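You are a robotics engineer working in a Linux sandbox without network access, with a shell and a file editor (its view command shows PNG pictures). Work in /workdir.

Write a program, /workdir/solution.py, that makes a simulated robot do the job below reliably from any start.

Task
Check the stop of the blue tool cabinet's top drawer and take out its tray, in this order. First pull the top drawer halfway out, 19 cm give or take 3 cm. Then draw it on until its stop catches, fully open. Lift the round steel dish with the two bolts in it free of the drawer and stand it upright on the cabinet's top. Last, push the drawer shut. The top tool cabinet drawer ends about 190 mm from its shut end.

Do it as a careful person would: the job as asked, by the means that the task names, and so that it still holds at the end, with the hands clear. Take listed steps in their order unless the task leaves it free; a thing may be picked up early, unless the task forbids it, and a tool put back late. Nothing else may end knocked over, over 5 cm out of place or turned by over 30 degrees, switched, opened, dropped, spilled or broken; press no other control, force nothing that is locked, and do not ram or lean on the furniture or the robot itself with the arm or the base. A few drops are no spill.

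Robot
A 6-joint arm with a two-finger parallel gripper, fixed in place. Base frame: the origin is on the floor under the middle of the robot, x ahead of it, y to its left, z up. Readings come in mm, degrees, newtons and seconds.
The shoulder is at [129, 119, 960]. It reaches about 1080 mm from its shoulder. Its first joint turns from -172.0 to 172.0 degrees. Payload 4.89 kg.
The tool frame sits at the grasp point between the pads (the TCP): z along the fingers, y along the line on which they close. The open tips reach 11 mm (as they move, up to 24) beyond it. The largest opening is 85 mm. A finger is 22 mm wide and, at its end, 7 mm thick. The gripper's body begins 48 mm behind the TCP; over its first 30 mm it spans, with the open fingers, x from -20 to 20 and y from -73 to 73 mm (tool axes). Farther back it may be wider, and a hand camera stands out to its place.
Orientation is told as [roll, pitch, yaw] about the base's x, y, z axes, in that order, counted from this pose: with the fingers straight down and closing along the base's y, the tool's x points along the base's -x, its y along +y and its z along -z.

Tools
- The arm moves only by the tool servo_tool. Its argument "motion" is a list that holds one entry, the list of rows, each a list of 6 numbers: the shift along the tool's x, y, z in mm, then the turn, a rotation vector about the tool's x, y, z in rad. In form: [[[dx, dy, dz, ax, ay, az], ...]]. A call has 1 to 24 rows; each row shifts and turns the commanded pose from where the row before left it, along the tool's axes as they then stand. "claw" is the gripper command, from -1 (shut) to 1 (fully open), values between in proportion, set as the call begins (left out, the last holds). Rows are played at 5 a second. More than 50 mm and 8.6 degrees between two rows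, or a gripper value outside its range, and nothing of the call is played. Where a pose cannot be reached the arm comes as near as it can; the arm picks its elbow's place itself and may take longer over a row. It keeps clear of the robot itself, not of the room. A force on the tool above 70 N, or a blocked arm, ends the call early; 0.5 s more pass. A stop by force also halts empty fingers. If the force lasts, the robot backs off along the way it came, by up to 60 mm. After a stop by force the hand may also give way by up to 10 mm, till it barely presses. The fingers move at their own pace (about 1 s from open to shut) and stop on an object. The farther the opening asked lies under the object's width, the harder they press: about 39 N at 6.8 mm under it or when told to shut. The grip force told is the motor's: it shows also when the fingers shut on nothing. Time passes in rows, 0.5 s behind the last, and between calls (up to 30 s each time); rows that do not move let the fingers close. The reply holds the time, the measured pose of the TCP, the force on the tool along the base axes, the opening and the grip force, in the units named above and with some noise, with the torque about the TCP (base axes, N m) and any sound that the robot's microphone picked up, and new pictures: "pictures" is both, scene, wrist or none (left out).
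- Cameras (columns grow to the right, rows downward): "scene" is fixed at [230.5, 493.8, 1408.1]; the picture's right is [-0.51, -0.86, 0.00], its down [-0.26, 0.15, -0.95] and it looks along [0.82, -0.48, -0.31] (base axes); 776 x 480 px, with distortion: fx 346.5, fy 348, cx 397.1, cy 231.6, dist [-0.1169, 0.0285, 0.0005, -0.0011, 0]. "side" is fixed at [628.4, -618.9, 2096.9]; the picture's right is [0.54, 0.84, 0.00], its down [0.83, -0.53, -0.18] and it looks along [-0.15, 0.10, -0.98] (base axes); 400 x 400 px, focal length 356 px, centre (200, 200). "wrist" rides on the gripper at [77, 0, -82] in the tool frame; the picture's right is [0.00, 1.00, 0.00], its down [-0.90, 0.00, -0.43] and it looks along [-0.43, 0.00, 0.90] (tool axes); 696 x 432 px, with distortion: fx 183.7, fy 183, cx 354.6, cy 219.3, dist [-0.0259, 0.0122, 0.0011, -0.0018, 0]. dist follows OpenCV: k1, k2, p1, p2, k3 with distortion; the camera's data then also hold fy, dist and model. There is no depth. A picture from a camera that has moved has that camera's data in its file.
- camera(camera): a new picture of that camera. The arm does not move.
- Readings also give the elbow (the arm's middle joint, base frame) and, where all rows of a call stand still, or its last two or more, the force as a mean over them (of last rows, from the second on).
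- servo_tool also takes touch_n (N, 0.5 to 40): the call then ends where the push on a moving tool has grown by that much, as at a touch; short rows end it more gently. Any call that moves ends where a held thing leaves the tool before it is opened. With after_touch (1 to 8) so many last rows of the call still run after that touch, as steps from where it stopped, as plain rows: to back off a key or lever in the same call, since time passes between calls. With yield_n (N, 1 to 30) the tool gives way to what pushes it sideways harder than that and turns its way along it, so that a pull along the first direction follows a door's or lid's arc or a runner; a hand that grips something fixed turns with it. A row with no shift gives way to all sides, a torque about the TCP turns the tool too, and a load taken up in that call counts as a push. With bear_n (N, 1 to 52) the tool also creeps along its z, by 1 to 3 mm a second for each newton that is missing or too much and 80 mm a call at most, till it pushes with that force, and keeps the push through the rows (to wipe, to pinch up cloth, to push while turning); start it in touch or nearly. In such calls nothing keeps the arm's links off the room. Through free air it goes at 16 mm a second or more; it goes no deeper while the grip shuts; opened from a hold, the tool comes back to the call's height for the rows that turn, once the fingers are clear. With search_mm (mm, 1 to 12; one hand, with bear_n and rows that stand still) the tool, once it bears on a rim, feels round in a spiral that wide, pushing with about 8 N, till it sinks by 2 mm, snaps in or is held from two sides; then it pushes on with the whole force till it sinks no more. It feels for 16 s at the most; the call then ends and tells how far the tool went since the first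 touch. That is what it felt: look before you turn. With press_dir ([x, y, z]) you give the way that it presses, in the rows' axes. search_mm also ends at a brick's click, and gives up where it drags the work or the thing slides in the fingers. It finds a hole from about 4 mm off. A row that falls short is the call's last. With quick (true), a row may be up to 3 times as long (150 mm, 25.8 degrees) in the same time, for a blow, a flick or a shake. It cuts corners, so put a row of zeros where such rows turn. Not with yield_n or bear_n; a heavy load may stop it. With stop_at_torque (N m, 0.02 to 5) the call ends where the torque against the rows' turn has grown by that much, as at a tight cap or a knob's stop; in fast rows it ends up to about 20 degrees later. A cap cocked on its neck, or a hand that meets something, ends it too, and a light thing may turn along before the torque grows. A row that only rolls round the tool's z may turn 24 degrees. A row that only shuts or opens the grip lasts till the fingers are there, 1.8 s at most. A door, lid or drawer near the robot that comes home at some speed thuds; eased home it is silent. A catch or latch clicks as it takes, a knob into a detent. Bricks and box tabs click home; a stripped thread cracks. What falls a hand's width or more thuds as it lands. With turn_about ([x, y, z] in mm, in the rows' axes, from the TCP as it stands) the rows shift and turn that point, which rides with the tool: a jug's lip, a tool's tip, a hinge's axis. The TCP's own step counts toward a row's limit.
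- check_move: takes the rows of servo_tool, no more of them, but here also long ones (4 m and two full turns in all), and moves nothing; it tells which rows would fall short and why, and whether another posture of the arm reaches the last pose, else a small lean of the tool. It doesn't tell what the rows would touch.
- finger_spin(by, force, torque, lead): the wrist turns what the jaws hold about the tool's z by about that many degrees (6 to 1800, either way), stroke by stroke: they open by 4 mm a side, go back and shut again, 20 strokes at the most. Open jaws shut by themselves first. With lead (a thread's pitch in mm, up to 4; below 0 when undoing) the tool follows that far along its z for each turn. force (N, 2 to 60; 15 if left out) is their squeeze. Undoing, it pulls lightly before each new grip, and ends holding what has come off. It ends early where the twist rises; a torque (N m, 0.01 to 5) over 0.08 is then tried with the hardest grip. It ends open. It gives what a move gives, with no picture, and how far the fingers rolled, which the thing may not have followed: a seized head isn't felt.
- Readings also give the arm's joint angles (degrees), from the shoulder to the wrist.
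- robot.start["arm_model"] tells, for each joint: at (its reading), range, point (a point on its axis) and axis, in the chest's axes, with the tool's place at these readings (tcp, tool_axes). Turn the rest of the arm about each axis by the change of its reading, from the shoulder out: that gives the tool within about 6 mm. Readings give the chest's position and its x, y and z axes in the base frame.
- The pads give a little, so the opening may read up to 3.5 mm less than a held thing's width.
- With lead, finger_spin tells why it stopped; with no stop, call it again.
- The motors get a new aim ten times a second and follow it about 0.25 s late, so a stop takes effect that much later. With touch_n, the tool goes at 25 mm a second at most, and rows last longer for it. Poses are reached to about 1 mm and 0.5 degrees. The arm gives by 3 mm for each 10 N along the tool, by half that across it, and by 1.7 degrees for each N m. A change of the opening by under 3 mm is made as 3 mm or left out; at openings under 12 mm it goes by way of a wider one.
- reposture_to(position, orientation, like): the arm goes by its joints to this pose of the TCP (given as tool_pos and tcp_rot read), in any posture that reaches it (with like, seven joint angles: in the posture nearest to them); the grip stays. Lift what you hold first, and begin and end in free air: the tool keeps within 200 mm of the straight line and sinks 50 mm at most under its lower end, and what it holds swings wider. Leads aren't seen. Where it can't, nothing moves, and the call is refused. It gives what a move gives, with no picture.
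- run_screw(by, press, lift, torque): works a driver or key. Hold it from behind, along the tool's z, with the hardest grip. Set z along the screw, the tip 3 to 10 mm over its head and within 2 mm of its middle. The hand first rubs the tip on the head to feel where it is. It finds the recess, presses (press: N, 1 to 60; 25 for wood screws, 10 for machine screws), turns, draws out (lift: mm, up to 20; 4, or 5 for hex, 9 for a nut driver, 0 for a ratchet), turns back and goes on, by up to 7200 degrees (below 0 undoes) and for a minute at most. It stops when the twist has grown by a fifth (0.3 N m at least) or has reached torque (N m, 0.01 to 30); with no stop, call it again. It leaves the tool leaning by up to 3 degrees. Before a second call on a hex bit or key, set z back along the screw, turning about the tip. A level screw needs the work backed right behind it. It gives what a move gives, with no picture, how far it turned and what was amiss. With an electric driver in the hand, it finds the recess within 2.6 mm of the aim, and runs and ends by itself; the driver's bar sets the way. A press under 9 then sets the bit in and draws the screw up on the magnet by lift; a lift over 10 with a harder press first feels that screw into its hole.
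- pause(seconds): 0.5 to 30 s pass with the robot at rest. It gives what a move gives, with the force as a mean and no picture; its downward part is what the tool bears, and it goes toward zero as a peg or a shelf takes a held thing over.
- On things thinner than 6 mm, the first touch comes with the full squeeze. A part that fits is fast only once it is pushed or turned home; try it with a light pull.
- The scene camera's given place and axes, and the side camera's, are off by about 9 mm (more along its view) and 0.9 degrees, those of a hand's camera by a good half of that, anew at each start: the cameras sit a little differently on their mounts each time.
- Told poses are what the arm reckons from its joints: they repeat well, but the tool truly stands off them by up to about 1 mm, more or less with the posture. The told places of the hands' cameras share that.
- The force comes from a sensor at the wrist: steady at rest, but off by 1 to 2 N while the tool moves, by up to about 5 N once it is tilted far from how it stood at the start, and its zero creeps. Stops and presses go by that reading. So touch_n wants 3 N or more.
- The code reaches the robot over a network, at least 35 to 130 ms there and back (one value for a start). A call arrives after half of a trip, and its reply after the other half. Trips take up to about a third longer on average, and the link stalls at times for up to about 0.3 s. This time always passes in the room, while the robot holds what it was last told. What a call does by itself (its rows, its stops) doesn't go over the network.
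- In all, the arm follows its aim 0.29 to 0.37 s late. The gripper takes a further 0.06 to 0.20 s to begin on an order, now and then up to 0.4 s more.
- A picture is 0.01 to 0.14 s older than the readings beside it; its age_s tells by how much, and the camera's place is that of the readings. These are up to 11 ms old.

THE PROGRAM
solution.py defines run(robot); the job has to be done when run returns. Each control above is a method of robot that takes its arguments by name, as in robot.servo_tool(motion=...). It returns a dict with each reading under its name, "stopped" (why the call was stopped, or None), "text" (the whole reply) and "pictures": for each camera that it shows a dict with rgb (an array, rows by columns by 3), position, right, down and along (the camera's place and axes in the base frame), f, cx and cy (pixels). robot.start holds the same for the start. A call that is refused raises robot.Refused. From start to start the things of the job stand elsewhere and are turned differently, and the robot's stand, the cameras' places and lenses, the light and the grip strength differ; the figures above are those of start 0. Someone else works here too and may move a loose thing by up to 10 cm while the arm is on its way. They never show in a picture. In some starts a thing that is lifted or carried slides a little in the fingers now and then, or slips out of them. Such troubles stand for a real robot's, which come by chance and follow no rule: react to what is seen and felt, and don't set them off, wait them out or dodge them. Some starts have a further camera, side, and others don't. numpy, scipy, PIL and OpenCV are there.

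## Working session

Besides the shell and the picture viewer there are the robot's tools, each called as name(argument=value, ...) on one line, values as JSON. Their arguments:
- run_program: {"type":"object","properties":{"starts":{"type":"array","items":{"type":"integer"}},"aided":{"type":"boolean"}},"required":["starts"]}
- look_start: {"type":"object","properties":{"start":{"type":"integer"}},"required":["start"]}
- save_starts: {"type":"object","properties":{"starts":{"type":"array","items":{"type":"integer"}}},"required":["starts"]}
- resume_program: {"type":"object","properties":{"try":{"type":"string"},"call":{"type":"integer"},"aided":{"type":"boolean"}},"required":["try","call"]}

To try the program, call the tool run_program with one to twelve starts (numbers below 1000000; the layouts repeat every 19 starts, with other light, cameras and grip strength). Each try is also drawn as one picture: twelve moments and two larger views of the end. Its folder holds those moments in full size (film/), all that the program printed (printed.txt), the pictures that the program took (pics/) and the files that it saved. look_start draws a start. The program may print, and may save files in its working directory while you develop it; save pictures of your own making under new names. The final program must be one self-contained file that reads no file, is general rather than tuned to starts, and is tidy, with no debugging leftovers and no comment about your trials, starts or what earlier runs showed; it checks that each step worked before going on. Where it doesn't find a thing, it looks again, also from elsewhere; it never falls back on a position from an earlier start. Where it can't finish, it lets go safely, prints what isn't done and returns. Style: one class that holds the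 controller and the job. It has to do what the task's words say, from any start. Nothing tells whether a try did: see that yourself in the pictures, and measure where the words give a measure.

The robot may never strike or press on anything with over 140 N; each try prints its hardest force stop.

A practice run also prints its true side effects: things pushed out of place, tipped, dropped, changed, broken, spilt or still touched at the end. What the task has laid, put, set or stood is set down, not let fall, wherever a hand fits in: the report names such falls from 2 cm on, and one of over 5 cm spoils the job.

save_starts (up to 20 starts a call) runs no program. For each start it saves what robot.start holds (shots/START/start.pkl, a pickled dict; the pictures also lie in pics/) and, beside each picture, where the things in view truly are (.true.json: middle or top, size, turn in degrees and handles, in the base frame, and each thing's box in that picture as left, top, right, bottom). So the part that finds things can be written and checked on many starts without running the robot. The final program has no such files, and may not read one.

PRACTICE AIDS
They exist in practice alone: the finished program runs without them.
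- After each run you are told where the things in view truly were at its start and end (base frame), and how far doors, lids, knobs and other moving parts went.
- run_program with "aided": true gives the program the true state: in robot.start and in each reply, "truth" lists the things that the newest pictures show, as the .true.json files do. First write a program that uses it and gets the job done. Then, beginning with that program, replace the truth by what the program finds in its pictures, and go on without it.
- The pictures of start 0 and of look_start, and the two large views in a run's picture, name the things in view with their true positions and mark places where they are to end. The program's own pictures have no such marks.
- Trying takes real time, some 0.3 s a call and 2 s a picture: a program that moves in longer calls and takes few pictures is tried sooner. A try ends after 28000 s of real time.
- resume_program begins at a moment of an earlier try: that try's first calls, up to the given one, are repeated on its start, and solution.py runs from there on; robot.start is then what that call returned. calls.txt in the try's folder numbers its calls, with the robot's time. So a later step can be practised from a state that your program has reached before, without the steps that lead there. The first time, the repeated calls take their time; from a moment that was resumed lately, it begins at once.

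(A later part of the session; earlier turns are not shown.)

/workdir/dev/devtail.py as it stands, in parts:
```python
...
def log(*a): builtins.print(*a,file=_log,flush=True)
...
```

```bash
        self.touched = "force" in (reply.get("stopped") or "")

    def play(self, rows, opening=None, **options):
        """Plays the rows; tells whether they all ran."""
        if opening is not None:
            options["claw"] = 2 * opening / MAX_OPENING - 1
        rows = np.asarray(rows, float)
        for first in range(0, len(rows), 24):
            reply = self.robot.servo_tool(motion=[rows[first:first + 24].tolist()], **options)
            self.note(reply)
            if reply["stopped"] or "out of reach" in reply["text"]:
                return False
        return True

    def rows_through(self, places, axes):
        """The rows that lead from the present pose through these poses of the base frame."""
        places, axes = np.vstack([self.position, places]), np.vstack([self.axes[None], axes])
        back = axes[:-1].transpose(0, 2, 1)
        shifts = (back @ np.diff(places, axis=0)[..., None])[..., 0]
        return np.hstack([shifts, Rotation.from_matrix(back @ axes[1:]).as_rotvec()])

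    def glide(self, point, axes, step, **options):
        """Goes straight to a pose."""
        way = self.to_base(point) - self.position
        turn = Rotation.from_matrix(self.turn @ axes @ self.axes.T).as_rotvec(degrees=True)
        count = int(max(np.linalg.norm(way) / step, np.linalg.norm(turn) / 2)) + 1
        share = np.linspace(0, 1, count + 1)[1:, None]
        rows = self.rows_through(self.position + share * way, self.rotation(share * turn) @ self.axes)
        return self.play(rows, **options)

    def shift(self, way, step=10.0, **options):
        """Moves on from the commanded pose without turning."""
        count = int(np.linalg.norm(way) / step) + 1
        return self.play([np.r_[way @ self.tool / count, 0, 0, 0]] * count, **options)

    def set_fingers(self, opening, rows=5, **options):
        self.play(np.zeros((rows, 6)), opening, **options)

    def grip(self, width, slack, **options):
        """Shuts the fingers; tells whether they hold something of this width."""
        self.set_fingers(0, 7, **options)
        return abs(self.opening - width) < slack

    def go_to(self, posture, opening):
        """Goes through free air to a posture; tells whether the arm got there."""
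        route = self.route(posture)
        if route is None:
            return False
        fine = np.vstack([np.linspace(a, b, 200) for a, b in zip(route, route[1:])])
        _, places, axes = self.chain(fine)
        steps = self.rows_through(places, axes)
        cost = np.cumsum(np.maximum(np.linalg.norm(steps[:, :3], axis=1) / 38,
                                    np.linalg.norm(steps[:, 3:], axis=1) / 0.125))
        picked = np.searchsorted(cost, np.linspace(0, cost[-1], int(cost[-1]) + 2)[1:])
        self.play(self.rows_through(places[picked], axes[picked]), opening)
        if self.touched:
            raise RuntimeError("the arm met something on its way")
        return np.abs(self.posture - posture).max() < 4

    def take_best(self, plans, opening):
        """Goes to the first pose of the best plan that works out; returns it from its point on, or None.

        A plan is (ease, merit, point, axes, anything else).
        """
        for plan in sorted((p for p in plans if p[0] > 0.15), key=lambda p: -p[0] - p[1])[:8]:
            if self.go_to(self.solve(plan[2], plan[3])[0], opening):
                return plan[2:]
        return None

    def reach(self, what, plans, opening):
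        plan = self.take_best(plans, opening)
        if plan is None:
            raise RuntimeError(f"the arm finds no way to {what}")
        return plan

    # ---------------------------------------------------------------- pictures

    def digest(self, picture, on_hand):
        """A picture with its colour cast taken out, as brightness and blueness."""
        rgb = picture["rgb"].astype(np.float32)
        light = rgb.mean(2)
        grey = (np.ptp(rgb, axis=2) < 0.45 * light) & (light > 60) & (light < 235)
        level = 130.0
        if grey.sum() > 500:
            rgb /= np.median(rgb[grey] / light[grey][:, None], axis=0)
            level = float(np.clip(np.median(light[grey]), 100, 150))
        return {"light": cv2.GaussianBlur(rgb.mean(2), (0, 0), 0.7),
                "blue": cv2.GaussianBlur(rgb[..., 2] - rgb[..., 0], (0, 0), 0.7),
                "level": level, "place": np.array(picture["position"], float),
                "axes": np.column_stack([picture["right"], picture["down"], picture["along"]]),
                "focal": np.array([picture["f"], picture.get("fy", picture["f"])]),
                "centre": np.array([picture["cx"], picture["cy"]]) - 0.5,
                "dist": np.array(picture.get("dist", np.zeros(5)), float),
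                "hand": (self.position, self.axes, self.opening) if on_hand else None}

    def look(self):
        return self.digest(self.robot.camera(camera="wrist")["pictures"]["wrist"], True)

    def look_at(self, target, distances, roll):
        """Points the hand, and with it the camera, at a target from the robot's side, and looks."""
        home = self.to_cabinet(self.shoulder) - target
        bearing = np.degrees(np.arctan2(home[1], home[0]))
        plans = []
        for distance, slant, aside in itertools.product(distances, range(0, 61, 10), (0, -25, 25)):
            across = self.heading(bearing + aside - 90)
            axes = self.rotation(-slant * across) @ self.tool_axes(-Z, across) @ self.rotation(roll * Z)
            point = target - distance * axes[:, 2]
            merit = -slant / 120 - abs(aside) / 400 - abs(distance - distances[0]) / 600
            plans.append((self.ease(point, axes, fingers=True)[0], merit, point, axes))
        self.take_best(plans, MAX_OPENING)
        return self.look()

    def camera_pose(self, view):
        """The camera's place and axes in the base frame."""
        if view["hand"] is None:
            return view["place"], view["axes"]
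        return view["place"] + view["axes"] @ self.mount[:3], view["axes"] @ self.rotation(self.mount[3:])

    def project(self, view, points):
        """The pixels of these points, and whether each is in the picture and not behind the hand."""
        place, axes = self.camera_pose(view)
        sight = self.to_base(points) - place
        seen = sight @ axes
        ahead = seen[..., 2] > 0.35 * np.linalg.norm(seen, axis=-1)
        x, y = np.moveaxis(seen[..., :2] / np.where(ahead, seen[..., 2], 1e9)[..., None], -1, 0)
        k1, k2, p1, p2, k3 = view["dist"]
        r2 = x * x + y * y
        gain = 1 + r2 * (k1 + r2 * (k2 + r2 * k3))
        bent = np.stack([x * gain + 2 * p1 * x * y + p2 * (r2 + 2 * x * x),
                         y * gain + 2 * p2 * x * y + p1 * (r2 + 2 * y * y)], axis=-1)
        pixels = bent * view["focal"] + view["centre"]
        size = np.array(view["light"].shape[::-1])
        visible = ahead & ((pixels > 2) & (pixels < size - 3)).all(-1)
        if view["hand"] is not None:
            position, tool, opening = view["hand"]
            eye, sight = (place - position) @ tool, sight @ tool
            share = (14 - eye[0]) / np.minimum(sight[..., 0], -1e-6)
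            across, beyond = abs(eye[1] + share * sight[..., 1]), eye[2] + share * sight[..., 2]
            tips = TIP_REACH - 13 * (opening / MAX_OPENING) ** 2
            visible &= (beyond > tips + 6) | (across > opening / 2 + 14 + 0.7 * (tips - beyond))
        return pixels, visible

    @staticmethod
    def pick(image, pixels):
        pixels = pixels.astype(np.float32)
        return cv2.remap(image, pixels[..., 0], pixels[..., 1], cv2.INTER_LINEAR,
                         borderMode=cv2.BORDER_REPLICATE)

    def top_view(self, view, xs, ys, height):
        """Brightness, blueness and visibility on a level grid, rows along y."""
        grid = np.stack([*np.meshgrid(xs, ys), np.full((len(ys), len(xs)), height)], axis=-1)
        pixels, visible = self.project(view, grid)
        return self.pick(view["light"], pixels), self.pick(view["blue"], pixels), visible

    def match_border(self, view, channel, border, reach):
        """Finds, within so many pixels of each point of a border, where the channel rises inward.

        Returns which points were found, their pixels and normals, and how many points were in sight.
        """
        points, alongs, inwards = border
        pixels, visible = self.project(view, points)
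        normal = self.unit(self.project(view, points + alongs)[0] - pixels + 1e-9)[:, ::-1] * [1, -1]
        normal *= np.sign(np.sum((self.project(view, points + inwards)[0] - pixels) * normal, 1))[:, None]
        offsets = np.arange(-reach - 1, reach + 1.01, 0.25)
        profile = self.pick(view[channel], pixels[:, None] + offsets[:, None] * normal[:, None])
        rise = profile[:, 8:] - profile[:, :-8]
        peak = rise.argmax(1)
        found = visible & (rise.max(1) > 8) & (peak > 0) & (peak < rise.shape[1] - 1)
        pixels = pixels + offsets[peak + 4][:, None] * normal
        return found, pixels[found], normal[found], visible.sum()

    def border_misses(self, view, points, match):
        """By how many pixels these points of a border lie off where it was found."""
        found, pixels, normal, _ = match
        return np.sum((self.project(view, points[found])[0] - pixels) * normal, 1)

    @staticmethod
    def soften(misses, softness):
        """Residuals whose squares count for little once they are far beyond the softness."""
        return np.sign(misses) * np.sqrt(np.log1p((misses / softness) ** 2))

    # ---------------------------------------------------------------- finding the cabinet

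    def search_cabinet(self, views):
        """Puts the cabinet's frame where a black mat in a blue rim fits best; returns the fit."""
        self.origin, self.turn = np.zeros(3), np.eye(3)
        cell = 10.0
        grid = np.arange(-1800, 1801, cell)
        mats, blues, weights = [], [], []
        for view in views:
            light, blue, visible = self.top_view(view, grid, grid, (MAT_Z + RIM_Z) / 2)
            blue = np.clip((blue / (light + 10) - 0.2) / 0.25, 0, 1)
            dark = np.clip((0.52 - light / view["level"]) / 0.12, -1, 1)
            mats.append(visible * np.minimum(dark, 1 - 2 * blue))
            blues.append(visible * blue)
            weights.append(visible)
        weight = np.maximum(np.sum(weights, 0), 1)
        mat = (np.sum(mats, 0) / weight).astype(np.float32)
        blue = cv2.dilate((np.sum(blues, 0) / weight).astype(np.float32), np.ones((3, 3)))
        near = np.arange(-480, 481, cell)
        around = np.stack([*np.meshgrid(near, near), np.zeros((len(near),) * 2)], axis=-1)
        best = (-np.inf, None, None)
        for angle in np.arange(0, 180, 3.0):
            edge = (abs(around @ self.rotation(angle * Z))[..., :2] - [HALF_WIDTH, HALF_DEPTH]).max(-1)
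            inside, rim, outside = edge < -15, abs(edge + 3) < 8, (edge > 5) & (edge < 60)
            shape = inside / inside.sum() - outside / outside.sum()
            fit = (cv2.matchTemplate(mat, shape.astype(np.float32), cv2.TM_CCORR)
                   + cv2.matchTemplate(blue, (2 * rim / rim.sum()).astype(np.float32), cv2.TM_CCORR))
            _, score, _, (column, row) = cv2.minMaxLoc(fit)
            if score > best[0]:
                best = (score, angle, np.array([grid[column], grid[row], 0]) - near[0] * (X + Y))
        score, angle, self.origin = best
        self.turn = self.rotation(angle * Z)
        if self.to_cabinet(self.shoulder)[1] > 0:
            self.turn = self.rotation((angle + 180) * Z)
        return score / 4

    def outline(self, view):
        """Points on the borders of the rim's blue paint, with the way along and the way into it."""
        eye = self.to_cabinet(self.camera_pose(view)[0])
        points, alongs, inwards = [], [], []
        for out, half, length in ((X, HALF_WIDTH, HALF_DEPTH), (-X, HALF_WIDTH, HALF_DEPTH),
                                  (Y, HALF_DEPTH, HALF_WIDTH), (-Y, HALF_DEPTH, HALF_WIDTH)):
            along = np.cross(Z, out)
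            inner = half - RIM_WIDTH
            borders = [(inner, RIM_Z if eye @ out > inner else MAT_Z, out)]
            if eye @ out < half - 15:
                borders.append((half, RIM_Z, -out))
            for distance, height, into_paint in borders:
                for s in np.linspace(30 - length, length - 30, 40):
                    points.append(distance * out + s * along + height * Z)
                    alongs.append(along)
                    inwards.append(into_paint)
        return np.array(points), np.array(alongs), np.array(inwards)

    def fit_cabinet(self, views):
        """Refines the cabinet's frame and the hand camera's seat; returns the share that fits."""
        def misses(values):
            self.origin, self.turn = np.r_[values[:2], 0], self.rotation(values[2] * Z)
            self.mount = values[3:]
            return np.concatenate([self.border_misses(view, border[0], match)
                                   for view, border, match in zip(views, borders, matches)])

        def cost(values):
            return np.r_[self.soften(misses(values), softness), values[3:6] / 2.5, values[6:] / 0.25]

        values = np.r_[self.origin[:2], np.degrees(np.arctan2(self.turn[1, 0], self.turn[0, 0])), self.mount]
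        share = 0.0
        for reach, softness in ((14, 4.0), (8, 2.0), (4, 1.0), (2.5, 0.6)):
            borders = [self.outline(view) for view in views]
            matches = [self.match_border(view, "blue", border, reach) for view, border in zip(views, borders)]
            if sum(match[0].sum() for match in matches) < 60:
                return 0.0
            values = least_squares(cost, values, max_nfev=20).x
            share = np.sum(abs(misses(values)) < 1) / sum(match[3] for match in matches)
        return share

    def find_cabinet(self):
        views = [self.digest(picture, name == "wrist")
                 for name, picture in self.robot.start["pictures"].items()]
        first = self.posture[0]
        for aside in (0, 45, -45, 90, -90, 135, -135):
            self.go_to(np.array([np.clip(first + aside, -60, 160), 0, 62, 85, 90, 0]), MAX_OPENING)
            views.append(self.look())
            if self.search_cabinet(views) < 0.45:
                continue
            self.cabinet_known = True
            close = [self.look_at(MAT_Z * Z, (480, 560, 640), -90)]
            if self.search_cabinet(close) > 0.5 and self.fit_cabinet(close) > 0.6:
                close.append(self.look_at(MAT_Z * Z - 60 * Y, (280, 360, 440), 0))
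                close.append(self.look_at(MAT_Z * Z, (420, 500, 580), 90))
                if self.fit_cabinet(close) > 0.75:
                    return
            views += close
            self.cabinet_known, self.mount = False, np.zeros(6)
        raise RuntimeError("the cabinet is not to be seen")

    # ---------------------------------------------------------------- the drawer

    def read_drawer(self, view):
        """How far the drawer is out, by where its blue front meets the bright pull; or None."""
        def band(image, start, end):
            return np.mean([np.roll(image, -i, 0) for i in range(start, end)], 0)

        ys = np.arange(FACE_Y + 40, FACE_Y - FULL_TRAVEL - 60, -1.0)
        light, blue, visible = self.top_view(view, np.arange(-260, 261, 10.0), ys, PULL_TOP_Z)
        paint = np.clip(blue / (light + 10) / 0.5, 0, 1)
        edge = (band(paint, -10, 0) - band(paint, 0, 10)) * (band(light, 6, 28) > 0.55 * view["level"])
        seen = band(visible, -10, 28) == 1
        score = np.sum(edge * seen, 1) / np.maximum(seen.sum(1), 15)
        score[:20] = score[-30:] = 0
        if score.max() < 0.25:
            return None
        first = np.argmax(score > 0.6 * score.max())
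        return FACE_Y - ys[first + score[first:first + 12].argmax()]

    def measure_drawer(self):
        front = np.array([0, FACE_Y - self.travel, PULL_TOP_Z])
        for roll, distances in ((0, (260, 340, 420)), (90, (340, 420)), (-90, (500, 420))):
            travel = self.read_drawer(self.look_at(front, distances, roll))
            if travel is not None:
                self.travel = max(travel, 0.0)
                return
        raise RuntimeError("the drawer's front is not to be seen")

    def draw(self, goal, width, **options):
        """Takes the held drawer toward a travel until it is there, is stopped or is lost."""
        for _ in range(4):
            before = self.tcp[1]
            done = self.shift((self.travel - goal) * Y, **options)
            self.travel += before - self.tcp[1]
            if done or self.touched or abs(self.opening - width) > 6:
                return

    def plan_lip_grips(self):
        plans = []
        for x, yaw, up, goal in itertools.product(range(-220, 221, 55), range(-45, 46, 15), (Z, -Z),
                                                  (HALFWAY, 140, 95)):
            axes = self.tool_axes(self.heading(90 - yaw), up)
            at = np.array([x, LIP_Y + 1, PULL_MID_Z])
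            ease = min(self.ease(at - np.outer([t, t + 45], Y), axes, t).min() for t in (self.travel, goal))
            merit = (goal - HALFWAY) / 400 - abs(x) / 2000 - abs(yaw) / 600
            plans.append((ease, merit, at - (self.travel + 45) * Y, axes, goal))
        return plans

    def pull_by_lip(self):
        """Pinches the pull from above and below with a level hand and draws toward halfway."""
        before, axes, goal = self.reach("the drawer's pull", self.plan_lip_grips(), 58)
        self.glide(before + 45 * Y, axes, 5, touch_n=8)
        if self.grip(PULL_HEIGHT, 5, yield_n=3):
            self.draw(goal, PULL_HEIGHT, yield_n=5)
        self.set_fingers(58)
        self.shift(-45 * Y)

    def plan_front_grips(self, goal):
        plans = []
        for x, closing, tilt in itertools.product(range(-220, 221, 55), (Y, -Y), (0, -20, 20)):
            axes = self.rotation(tilt * Y) @ self.tool_axes(-Z, closing)
            at = np.array([x, (LIP_Y + PANEL_BACK_Y) / 2, PULL_TOP_Z - 2])
            ease = min(self.ease([at - t * Y, at - t * Y + 70 * Z], axes, t).min()
                       for t in np.linspace(self.travel, goal, 3))
            plans.append((ease, -abs(x) / 1500 - abs(tilt) / 100, at - self.travel * Y + 70 * Z, axes))
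        return plans

    def pull_by_front(self, goal):
        """Grips the drawer's front and its pull from above and draws to a travel, or to the stop.

        Tells whether the drawer was stopped there.
        """
        above, axes = self.reach("the drawer's front", self.plan_front_grips(goal), 78)
        width, stopped = PANEL_BACK_Y - LIP_Y, False
        if self.glide(above - 70 * Z, axes, 5, touch_n=8) and self.grip(width, 6, yield_n=3):
            self.draw(min(goal, FULL_TRAVEL - 20), width, yield_n=5)
            if goal == FULL_TRAVEL:
                self.draw(goal + 20, width, step=3, touch_n=16)
                stopped = self.touched and abs(self.opening - width) < 6
        self.set_fingers(78)
        self.shift(70 * Z)
        return stopped

    def open_halfway(self):
        self.measure_drawer()
        for _ in range(5):
            if self.travel < 80:
                self.pull_by_lip()
            else:
                self.pull_by_front(HALFWAY)
            self.measure_drawer()
            if abs(self.travel - HALFWAY) < 12:
                return
        raise RuntimeError(f"the drawer stays {self.travel:.0f} mm out")

    def open_fully(self):
        for _ in range(3):
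            caught = self.pull_by_front(FULL_TRAVEL)
            self.measure_drawer()
            if caught and abs(self.travel - FULL_TRAVEL) < 10:
                return
        raise RuntimeError(f"the drawer is {self.travel:.0f} mm out and its stop was not felt")

    def plan_pushes(self):
        plans = []
        for x, slant, roll in itertools.product(range(-220, 221, 55), (30, 15), (0, 90, -90)):
            lean = self.rotation(slant * X)
            axes = lean @ self.tool_axes(-Z, -X) @ self.rotation(roll * Z)
            tip = lean @ [0, 7 if roll else 11, -TIP_REACH]
            at = np.array([x, LIP_Y, PULL_MID_Z - 1]) - tip
            ease = min(self.ease([at - t * Y, at - (t + 25) * Y + 60 * Z], axes, t).min()
                       for t in np.linspace(0, self.travel, 4))
            merit = -abs(x) / 1500 - abs(roll) / 600 + slant / 300
            plans.append((ease, merit, at - (self.travel + 25) * Y + 60 * Z, axes, at))
        return plans

    def push_home(self):
        """Pushes the pull with the shut fingertips and eases the drawer home; tells whether it came."""
        above, axes, home = self.reach("the drawer's pull", self.plan_pushes(), 0)
        came = False
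        if self.glide(above - 60 * Z, axes, 5, touch_n=8):
            if self.glide(home - 20 * Y, axes, 8, touch_n=30):
                self.shift(40 * Y, 2, touch_n=12)
                came = self.touched and abs(self.tcp[1] - home[1]) < 10
            self.travel = min(max(home[1] - self.tcp[1], 0.0), self.travel)
        self.shift(-25 * Y)
        self.shift(60 * Z, 20)
        return came

    def shut_drawer(self):
        for _ in range(3):
            came = self.push_home()
            self.measure_drawer()
            if came and self.travel < 6:
                return
        raise RuntimeError(f"the drawer stays {self.travel:.0f} mm out")

    # ---------------------------------------------------------------- finding the dish

    def spokes(self, poses, count):
        """Unit vectors round the dish's rim. A pose is the rim's middle and its tilt about x and y."""
        tilts = self.rotation(np.atleast_2d(poses)[:, 3:] @ [X, Y])
        return self.heading(np.arange(count) * 360 / count) @ tilts.transpose(0, 2, 1)

    def in_the_open(self, view, points):
        """Whether the cabinet's top leaves each of these points in sight."""
        eye = self.to_cabinet(self.camera_pose(view)[0])
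        share = np.clip((RIM_Z - points[..., 2]) / np.maximum(eye[2] - points[..., 2], 1), 0, 1)
        return (points[..., 2] > MAT_Z) | (points[..., 1] + share * (eye[1] - points[..., 1]) < FACE_Y)

    def search_dish(self, view, poses):
        """That of these poses in which the dish's rim is brightest against what lies round it."""
        spokes = self.spokes(poses, 36)
        inner, outer = (poses[:, None, :3] + (DISH_RADIUS + off) * spokes for off in (-3, 4))
        (inside, seen), (outside, also) = self.project(view, inner), self.project(view, outer)
        light = np.log(view["light"] + 20)
        contrast = np.clip(self.pick(light, inside) - self.pick(light, outside), -0.6, 0.6)
        return poses[np.argmax(np.sum(contrast * (seen & also & self.in_the_open(view, outer)), 1))]

    def fit_dish(self, view, pose, play):
        """Refines the dish's pose, given the play in its values; adds the share of the rim that fits."""
        def rim(values):
            return (values[:3] + DISH_RADIUS * self.spokes(values, 90)[0])[shown]

        def cost(values):
            misses = self.border_misses(view, rim(values), match)
            return np.r_[self.soften(misses, softness), (values - first) / play]

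        first, share = pose, 0.0
        shown = self.in_the_open(view, pose[:3] + DISH_RADIUS * self.spokes(pose, 90)[0])
        if shown.sum() < 25:
            return pose, 0.0
        for reach, softness in ((6, 2.0), (2.5, 0.8)):
            out = self.spokes(pose, 90)[0, shown]
            match = self.match_border(view, "light", (rim(pose), np.cross(Z, out), -out), reach)
            if match[0].sum() < 25:
                return pose, 0.0
            pose = least_squares(cost, pose).x
            share = np.sum(abs(self.border_misses(view, rim(pose), match)) < 1.2) / max(match[3], 45)
        return pose, share

    def see_dish(self, view):
        """The pose of the dish that stands in the drawer or on the top; or None."""
        edge = DISH_RADIUS - 15
        places = [(MAT_Z, HALF_WIDTH - edge, -HALF_DEPTH, HALF_DEPTH - edge),
                  (FLOOR_Z, INNER_HALF_WIDTH - edge, PANEL_BACK_Y - self.travel + edge, FACE_Y + 30)]
        found = []
        for floor, half, front, back in places:
            poses = np.array([[x, y, floor + DISH_HEIGHT, 0, 0]
                              for x in np.arange(-half, half, 4) for y in np.arange(front, back, 4)])
            found.append(self.fit_dish(view, self.search_dish(view, poses), (20, 20, 0.8, 0.6, 0.6)))
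        pose, share = max(found, key=lambda fit: fit[1])
        return pose if share > 0.65 else None

    def find_dish(self, near):
        """Looks for the dish near a place, then all over the drawer and the top; returns its pose."""
        inside = np.array([0, FACE_Y - self.travel / 2, FLOOR_Z])
        for target, roll in ((near, 0), (inside, 90), (MAT_Z * Z, 90), (inside + 150 * Y, 0),
                             (inside, -90), (MAT_Z * Z, -90)):
            pose = self.see_dish(self.look_at(target, (260, 340, 420), roll))
            if pose is not None:
                self.dish = pose[:3]
                return pose
        raise RuntimeError("the dish is not to be seen standing in the drawer or on the top")

    def see_hang(self):
        """Looks how the dish hangs in the fingers, and notes that where its rim can be made out."""
        outward = self.unit((self.tool @ self.hang[0]) * [-1, -1, 0])
        poses = []
        for slide, sag, swing in itertools.product(range(-4, 23, 3), range(-4, 41, 2), range(-28, 29, 4)):
            tilt = swing * outward - sag * np.cross(Z, outward)
            wall = self.tcp + (slide - GRIP_DEPTH) * self.tool[:, 2]
            poses.append(np.r_[wall - self.rotation(tilt) @ outward * WALL_RADIUS, tilt[:2]])
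        view = self.look()
        pose, share = self.fit_dish(view, self.search_dish(view, np.array(poses)), 3)
        if share > 0.65:
            self.hang = np.array([pose[:3] - self.tcp, self.rotation(pose[3:] @ [X, Y]) @ Z]) @ self.tool

    def map_top(self, view):
        """A function that tells how far places on the top are from anything but bare mat."""
        cell = 4.0
        xs, ys = (np.arange(-half, half + 1, cell) for half in (HALF_WIDTH, HALF_DEPTH))
        light, blue, visible = self.top_view(view, xs, ys, MAT_Z + 6)
        usual = np.median(light[visible]) if visible.any() else 0
        light = np.where(visible, light, usual)
        mat = np.minimum(cv2.medianBlur(np.clip(light, 0, 255).astype(np.uint8), 21), 1.5 * usual)
        bare = visible & (light < 1.35 * mat + 16) & (blue < 0.35 * light + 8)
        free = np.pad(bare[2:-2, 2:-2], 2).astype(np.uint8)
        room = cv2.distanceTransform(free, cv2.DIST_L2, cv2.DIST_MASK_PRECISE) * cell
        return lambda places: self.pick(room, (places[None, :, :2] - [xs[0], ys[0]]) / cell)[0]

    # ---------------------------------------------------------------- moving the dish

    def wall_grip(self, side, flip):
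        """The TCP, from the rim's middle, and the axes for a grip on the dish's wall at this side."""
        out = self.heading(side)
        axes = self.rotation(DISH_FLARE * np.cross(Z, out)) @ self.tool_axes(-Z, flip * out)
        return WALL_RADIUS * out + GRIP_DEPTH * axes[:, 2], axes

    def carry_way(self, spot):
        """Where the rim's middle goes: off the floor, clear of the top, up, and over to the spot."""
        way = [self.dish + 15 * Z]
        if self.dish[2] < MAT_Z and self.dish[1] > FACE_Y - DISH_RADIUS - 20:
            way.append(np.array([way[0][0], FACE_Y - DISH_RADIUS - 30, way[0][2]]))
        over = spot + CARRY_HEIGHT * Z
        return np.array([*way, [*way[-1][:2], over[2]], over])

    def free_spots(self):
        """Places on the top with room for the dish, and a function that tells the room at a place."""
        spots = np.array([[x, y, MAT_Z + DISH_HEIGHT]
                          for x in range(-240, 241, 10) for y in range(-140, 141, 10)])
        for distances, roll in (((300, 380, 460), 0), ((420, 500), 90), ((420, 500), -90)):
            room = self.map_top(self.look_at(MAT_Z * Z - 80 * Y, distances, roll))
            roomy = room(spots) > DISH_RADIUS + 8
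            if roomy.sum() > 5:
                return spots[roomy], room
        raise RuntimeError("there is no room for the dish on the top")

    def plan_carries(self, spots, room, shunned):
        """Plans that grip the dish's wall, if possible not at a shunned side, and reach a free spot."""
        merits = np.minimum(room(spots) - DISH_RADIUS, 30) / 40 - np.linalg.norm(spots - self.dish, axis=1) / 600
        plans = []
        for side, flip in itertools.product(range(0, 360, 15), (1, -1)):
            offset, axes = self.wall_grip(side, flip)
            back = -70 * axes[:, 2]
            x, y, z = self.dish + (DISH_RADIUS + 36) * self.heading(side)
            if z < MAT_Z and not (abs(x) < INNER_HALF_WIDTH and PANEL_BACK_Y - self.travel < y < FACE_Y):
                continue
            taking = self.ease(np.vstack([self.dish + back, self.carry_way(spots[0])[:-1]]) + offset, axes).min()
            if taking <= 0:
                continue
            placing = np.min([self.ease(spots + offset + lift, axes) for lift in (0, back)], axis=0)
            placing[room(spots + offset) < 18] = -9
            best = np.argmax(placing + merits)
            merit = merits[best] - sum(abs((side - other + 180) % 360 - 180) < 25 for other in shunned)
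            plans.append((min(taking, placing[best]), merit, self.dish + offset + back, axes,
                          side, offset, spots[best]))
        return plans

    def holds_dish(self):
        return self.hang is not None and 1.2 < self.opening < 11

    def bring(self, place):
        """Takes the held dish, level, to a place; tells whether it is there with nothing in its way."""
        for _ in range(3):
            if not self.holds_dish():
                break
            axes = Rotation.align_vectors([Z], [self.tool @ self.hang[1]])[0].as_matrix() @ self.tool
            self.glide(place - axes @ self.hang[0], axes, 8, touch_n=12)
            if self.touched or not self.holds_dish():
                break
            self.see_hang()
            middle, upward = self.hang @ self.tool.T
            if np.linalg.norm(self.tcp + middle - place) < 6 and upward[2] > np.cos(np.radians(5)):
                return True
        return False

    def lower(self, depth):
        """Lowers the held dish until something bears it; returns the height of its rim."""
        self.shift(-depth * Z, 2, touch_n=4)
        if self.holds_dish():
            self.see_hang()
        return (self.tcp + self.tool @ self.hang[0])[2]

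    def carry(self, spot):
        """Sets the held dish on the spot; takes it back if it slides far or finds something in its way."""
        way, passed = self.carry_way(spot), []
        for place in way:
            if not self.bring(place):
                break
            passed.append(place)
            if len(passed) < len(way) and self.hang[0] @ self.hang[1] < -14:
                break
        else:
            if self.lower(CARRY_HEIGHT + 15) < spot[2] + 8:
                self.dish = spot
                return
        for place in reversed(passed):
            self.bring(place)
        if self.holds_dish():
            self.lower(40)

    def release_dish(self):
        self.hang = None
        self.set_fingers(26)
        self.shift(-70 * self.tool[:, 2])

    def move_dish(self, shunned):
        """One attempt to take the dish to a free spot on the top."""
        plans = self.plan_carries(*self.free_spots(), shunned)
        _, axes, side, offset, spot = self.reach("the dish", plans, 26)
        pose = self.see_dish(self.look())
        if pose is None or np.linalg.norm(pose[:3] - self.dish) > 15:
            return
        self.dish = pose[:3]
        self.glide(self.dish + offset, axes, 4, touch_n=5)
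        if np.linalg.norm(self.tcp - self.dish - offset) < 5 and self.grip(5, 3.8):
            self.hang = np.array([-offset, Z]) @ axes
            self.carry(spot)
        else:
            shunned.append(side)
        self.release_dish()

    def stand_dish_on_top(self):
        shunned = []
        self.find_dish(np.array([0, FACE_Y - self.travel / 2, FLOOR_Z]))
        for _ in range(8):
            self.move_dish(shunned)
            x, y, z, *tilt = self.find_dish(self.dish)
            on_mat = abs(x) < HALF_WIDTH - DISH_RADIUS and abs(y) < HALF_DEPTH - DISH_RADIUS
            if on_mat and abs(z - MAT_Z - DISH_HEIGHT) < 4 and np.hypot(*tilt) < 3:
                return
        raise RuntimeError("the dish could not be set down on the top")

    # ---------------------------------------------------------------- the job

    def let_go(self):
        """Sets down whatever is held, opens the fingers and draws the hand back."""
        if self.holds_dish():
            self.lower(200)
        self.set_fingers(min(self.opening + 22, MAX_OPENING))
        self.shift(-50 * self.tool[:, 2], touch_n=10)

    def work(self):
        steps = [("find the cabinet", self.find_cabinet),
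                 ("pull the drawer halfway out", self.open_halfway),
                 ("draw the drawer to its stop", self.open_fully),
                 ("stand the dish on the top", self.stand_dish_on_top),
                 ("push the drawer shut", self.shut_drawer)]
        for index, (name, step) in enumerate(steps):
            try:
                step()
            except (RuntimeError, self.robot.Refused) as trouble:
                print(f"Not done: {', '.join(name for name, _ in steps[index:])} ({trouble}).")
                self.let_go()
                return
            print(f"Done: {name}.")


def run(robot):
    DrawerJob(robot).work()
E
python - <<'E'
s=open('devtail.py').read()
s=s.replace('''        ok=super().play(rows, opening, **o); r=self.reply''','''        ok=super().play(rows, opening, **o); r=self.reply''').replace('''    n=0
''','''    n=0
    def note(self,r):
        self.reply=r; super().note(r)
''')
s=s.replace('''        if name=='take_best':
            extra=f'{a[1]} best {sorted([(round(float(p[0]),2),round(float(p[1]),2)) for p in a[0]],key=lambda p:-p[0]-p[1])[:1]}'; r2=' '.join(str(x) for x in [x for x in r if np.ndim(x)<2]+[r[1][:,2]*100])
            if a[1]=='look': return r
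''','''        if name=='reach':
            extra=f'{a[0]} best {sorted([(round(float(p[0]),2),round(float(p[1]),2)) for p in a[1]],key=lambda p:-p[0]-p[1])[:1]}'; r2=' '.join(str(x) for x in [x for x in r if np.ndim(x)<2]+[r[1][:,2]*100])
        elif name=='route':
            if r is not None and len(r)==2: return r
            r2=None if r is None else r.round().astype(int).tolist()
        elif name=='see_hang': r2=f'depth {self.hang[0]@self.hang[1]:.1f} {self.hang[0]} {self.hang[1]*100}'
''').replace("'take_best')","'reach','route','see_hang','bring')")
open('devtail.py','w').write(s)
s=open('cal.py').read().replace("j.spin(t['yaw'])","j.rotation(t['yaw']*Z)"); open('cal.py','w').write(s)
E
cat > p1.py <<'E'
# offline check of the planners: all layouts
from cal import *
import time,sys
def best(j,plans,name):
    t=time.time()
    for k,p in enumerate(sorted((p for p in plans if p[0]>0.15),key=lambda p:-p[0]-p[1])[:8]):
        q=j.solve(p[2],p[3])[0]; r=j.route(q)
        if r is not None:
            j.posture=q; out.append(f'{name} {p[0]:.2f}/{len(r)}'+(f' k{k}' if k else '')+(f' {time.time()-t:.0f}s' if time.time()-t>1 else '')); return p[2:]
    out.append(name+' FAIL'); return None
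def chainrun(j,dish):
    j.posture=np.array([np.clip(j.posture[0],-60,160),0,62,85,90,0.]); j.look=lambda:None
    def tb(plans,o):
        n=len(out); r=best(j,plans,'L')
        if r is not None and out[-1].endswith('/2') and float(out[-1][2:6])>.6: out.pop()
        return r
    j.take_best=tb
    j.look_at(MAT_Z*Z,(480,560,640),-90); j.look_at(MAT_Z*Z-60*Y,(280,360,440),0); j.look_at(MAT_Z*Z,(420,500,580),90)
    md=lambda:j.look_at(np.array([0,FACE_Y-j.travel,PULL_TOP_Z]),(260,340,420),0)
    md(); p=best(j,j.plan_lip_grips(),'lip')
    if p is None: return
    j.travel=p[2]; out.append(f'g{p[2]:.0f} x{p[0][0]:.0f}'); j.posture=j.solve(p[0]-p[2]*Y,p[1])[0]; md()
    for g in ([190,375] if p[2]<190 else [375]):
        p=best(j,j.plan_front_grips(g),'front')
        if p is None: return
        j.posture=j.solve(p[0]-(g-j.travel)*Y,p[1])[0]; j.travel=g; md()
    j.look_at(np.array([0,FACE_Y-j.travel/2,FLOOR_Z]),(260,340,420),0); j.dish=dish
    j.look_at(MAT_Z*Z-80*Y,(300,380,460),0)
    spots=np.array([[x,y,1002.] for x in range(-240,241,10) for y in range(-140,141,10)])
    room=lambda P:np.min([331-abs(P[:,0]),221-abs(P[:,1]),np.hypot(P[:,0]+90,P[:,1]+128)-25,np.hypot(P[:,0]+130,P[:,1]+48)-25,np.hypot(P[:,0]+225,P[:,1]-72)-100],0)
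    p=best(j,j.plan_carries(spots[room(spots)>83],room,[]),'dish')
    if p is None: return
    out.append(f's{p[2]} {p[4][:2].astype(int).tolist()}')
    j.dish=p[4]; j.posture=j.solve(p[4]+p[3]-70*p[1][:,2],p[1])[0]; j.look_at(j.dish,(260,340,420),0)
    p=best(j,j.plan_pushes(),'push')
    if p is None: return
    j.posture=j.solve(p[0]+375*Y,p[1])[0]; j.travel=0; md()
if __name__=='__main__':
  for s in range(19):
    out=[]; j=job(s); chainrun(j,np.array([0,-380,894.])); print(s,j.to_cabinet(j.shoulder)[:2].round(),'; '.join(out),flush=True)
E
time OMP_NUM_THREADS=1 python p1.py
```

```text
0 [   7. -976.] lip 0.64/4 1s; g95 x-220; L 1.00/4; front 1.00/2; front 1.00/2; dish 1.00/2; s210 [40, -110]; push 1.00/2
1 [-707. -660.] lip 0.94/3; g190 x-110; L 0.98/3; front 1.00/2; dish 1.00/2; s180 [40, -110]; push 1.00/2
2 [-758. -660.] lip 0.92/3; g190 x55; L 1.00/3; front 1.00/2; dish 1.00/2; s195 [40, -110]; push 1.00/2
3 [-708. -711.] lip 0.94/3; g190 x0; L 1.00/3; front 1.00/2; dish 1.00/2; s195 [40, -110]; push 1.00/2
4 [-807. -625.] lip 0.94/3; g190 x-220; L 1.00/3; front 1.00/2; dish 1.00/2; s195 [40, -110]; push 1.00/2
5 [ -92. -975.] lip 0.69/3; g95 x220; L 1.00/4; front 1.00/2; front 1.00/2; dish 1.00/2; s195 [40, -110]; push 0.79/3
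6 [  190. -1018.] lip 0.94/3; g190 x-220; L 1.00/3; front 1.00/2; dish 1.00/2; s240 [40, -110]; push 1.00/2
7 [-790. -618.] lip 0.94/3; g190 x-220; L 1.00/3; front 1.00/2; dish 1.00/2; s195 [40, -110]; push 1.00/2
8 [-707. -661.] lip 0.94/3; g190 x-110; L 0.98/3; front 1.00/2; dish 1.00/2; s180 [40, -110]; push 1.00/2
9 [-790. -618.] lip 0.94/3; g190 x-220; L 1.00/3; front 1.00/2; dish 1.00/2; s195 [40, -110]; push 1.00/2
10 [-757. -711.] lip 0.94/3; g190 x0; L 1.00/3; front 1.00/2; dish 1.00/2; s210 [40, -110]; push 1.00/2
11 [-708. -711.] lip 0.94/3; g190 x0; L 1.00/3; front 1.00/2; dish 1.00/2; s195 [40, -110]; push 1.00/2
12 [-708. -711.] lip 0.94/3; g190 x0; L 1.00/3; front 1.00/2; dish 1.00/2; s195 [40, -110]; push 1.00/2
13 [ 540. -668.] lip 1.00/3; g190 x-110; L 1.00/3; front 1.00/2; dish 1.00/2; s0 [40, -110]; push 1.00/2
14 [-807. -660.] lip 0.91/3; g190 x0; L 1.00/3; front 1.00/2; dish 0.91/2; s210 [40, -120]; push 1.00/2
15 [-708. -760.] lip 0.94/3; g190 x0; L 1.00/3; front 1.00/2; dish 1.00/2; s210 [40, -110]; push 1.00/2
16 [-740. -718.] lip 0.94/3; g190 x0; L 1.00/3; front 1.00/2; dish 1.00/2; s210 [40, -110]; push 1.00/2
17 [-807. -711.] lip 0.94/3; g190 x0; L 1.00/3; front 1.00/2; dish 1.00/3; s150 [-230, -120]; push 1.00/2
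18 [-690. -718.] lip 0.94/3; g190 x0; L 1.00/3; front 1.00/2; dish 1.00/2; s180 [40, -110]; push 1.00/2
real	0m41.591s
user	0m41.146s
sys	0m0.276s
```

```bash
cd /workdir/dev; cat main.py devtail.py > ../solution.py; cat > sumr.sh <<'E'
#!/bin/bash
cd /workdir/runs
for d in $1_start*; do L=$d/log.txt
echo "== $d $(grep -c Done $L) done; $(grep -h fit_cabinet $L | tail -1 | cut -c16-20); $(grep -h ' reach ->' $L | sed 's/.*\] the/the/' | tr '\n' ';' | sed 's/ ([0-9.]*s)//g; s/the drawer.s //g; s/best //g') dr $(grep -h read_drawer $L | awk '{print $3}' | tr '\n' ' ') hang $(grep -h see_hang $L | awk '{print $4}' | tr '\n' ' ')"
grep -h "out of reach\|left the\|thud\|Not done\|bring -> False\|route -> None" $L | cut -c1-260
done
E
chmod +x sumr.sh
```

```text
(no output)
```

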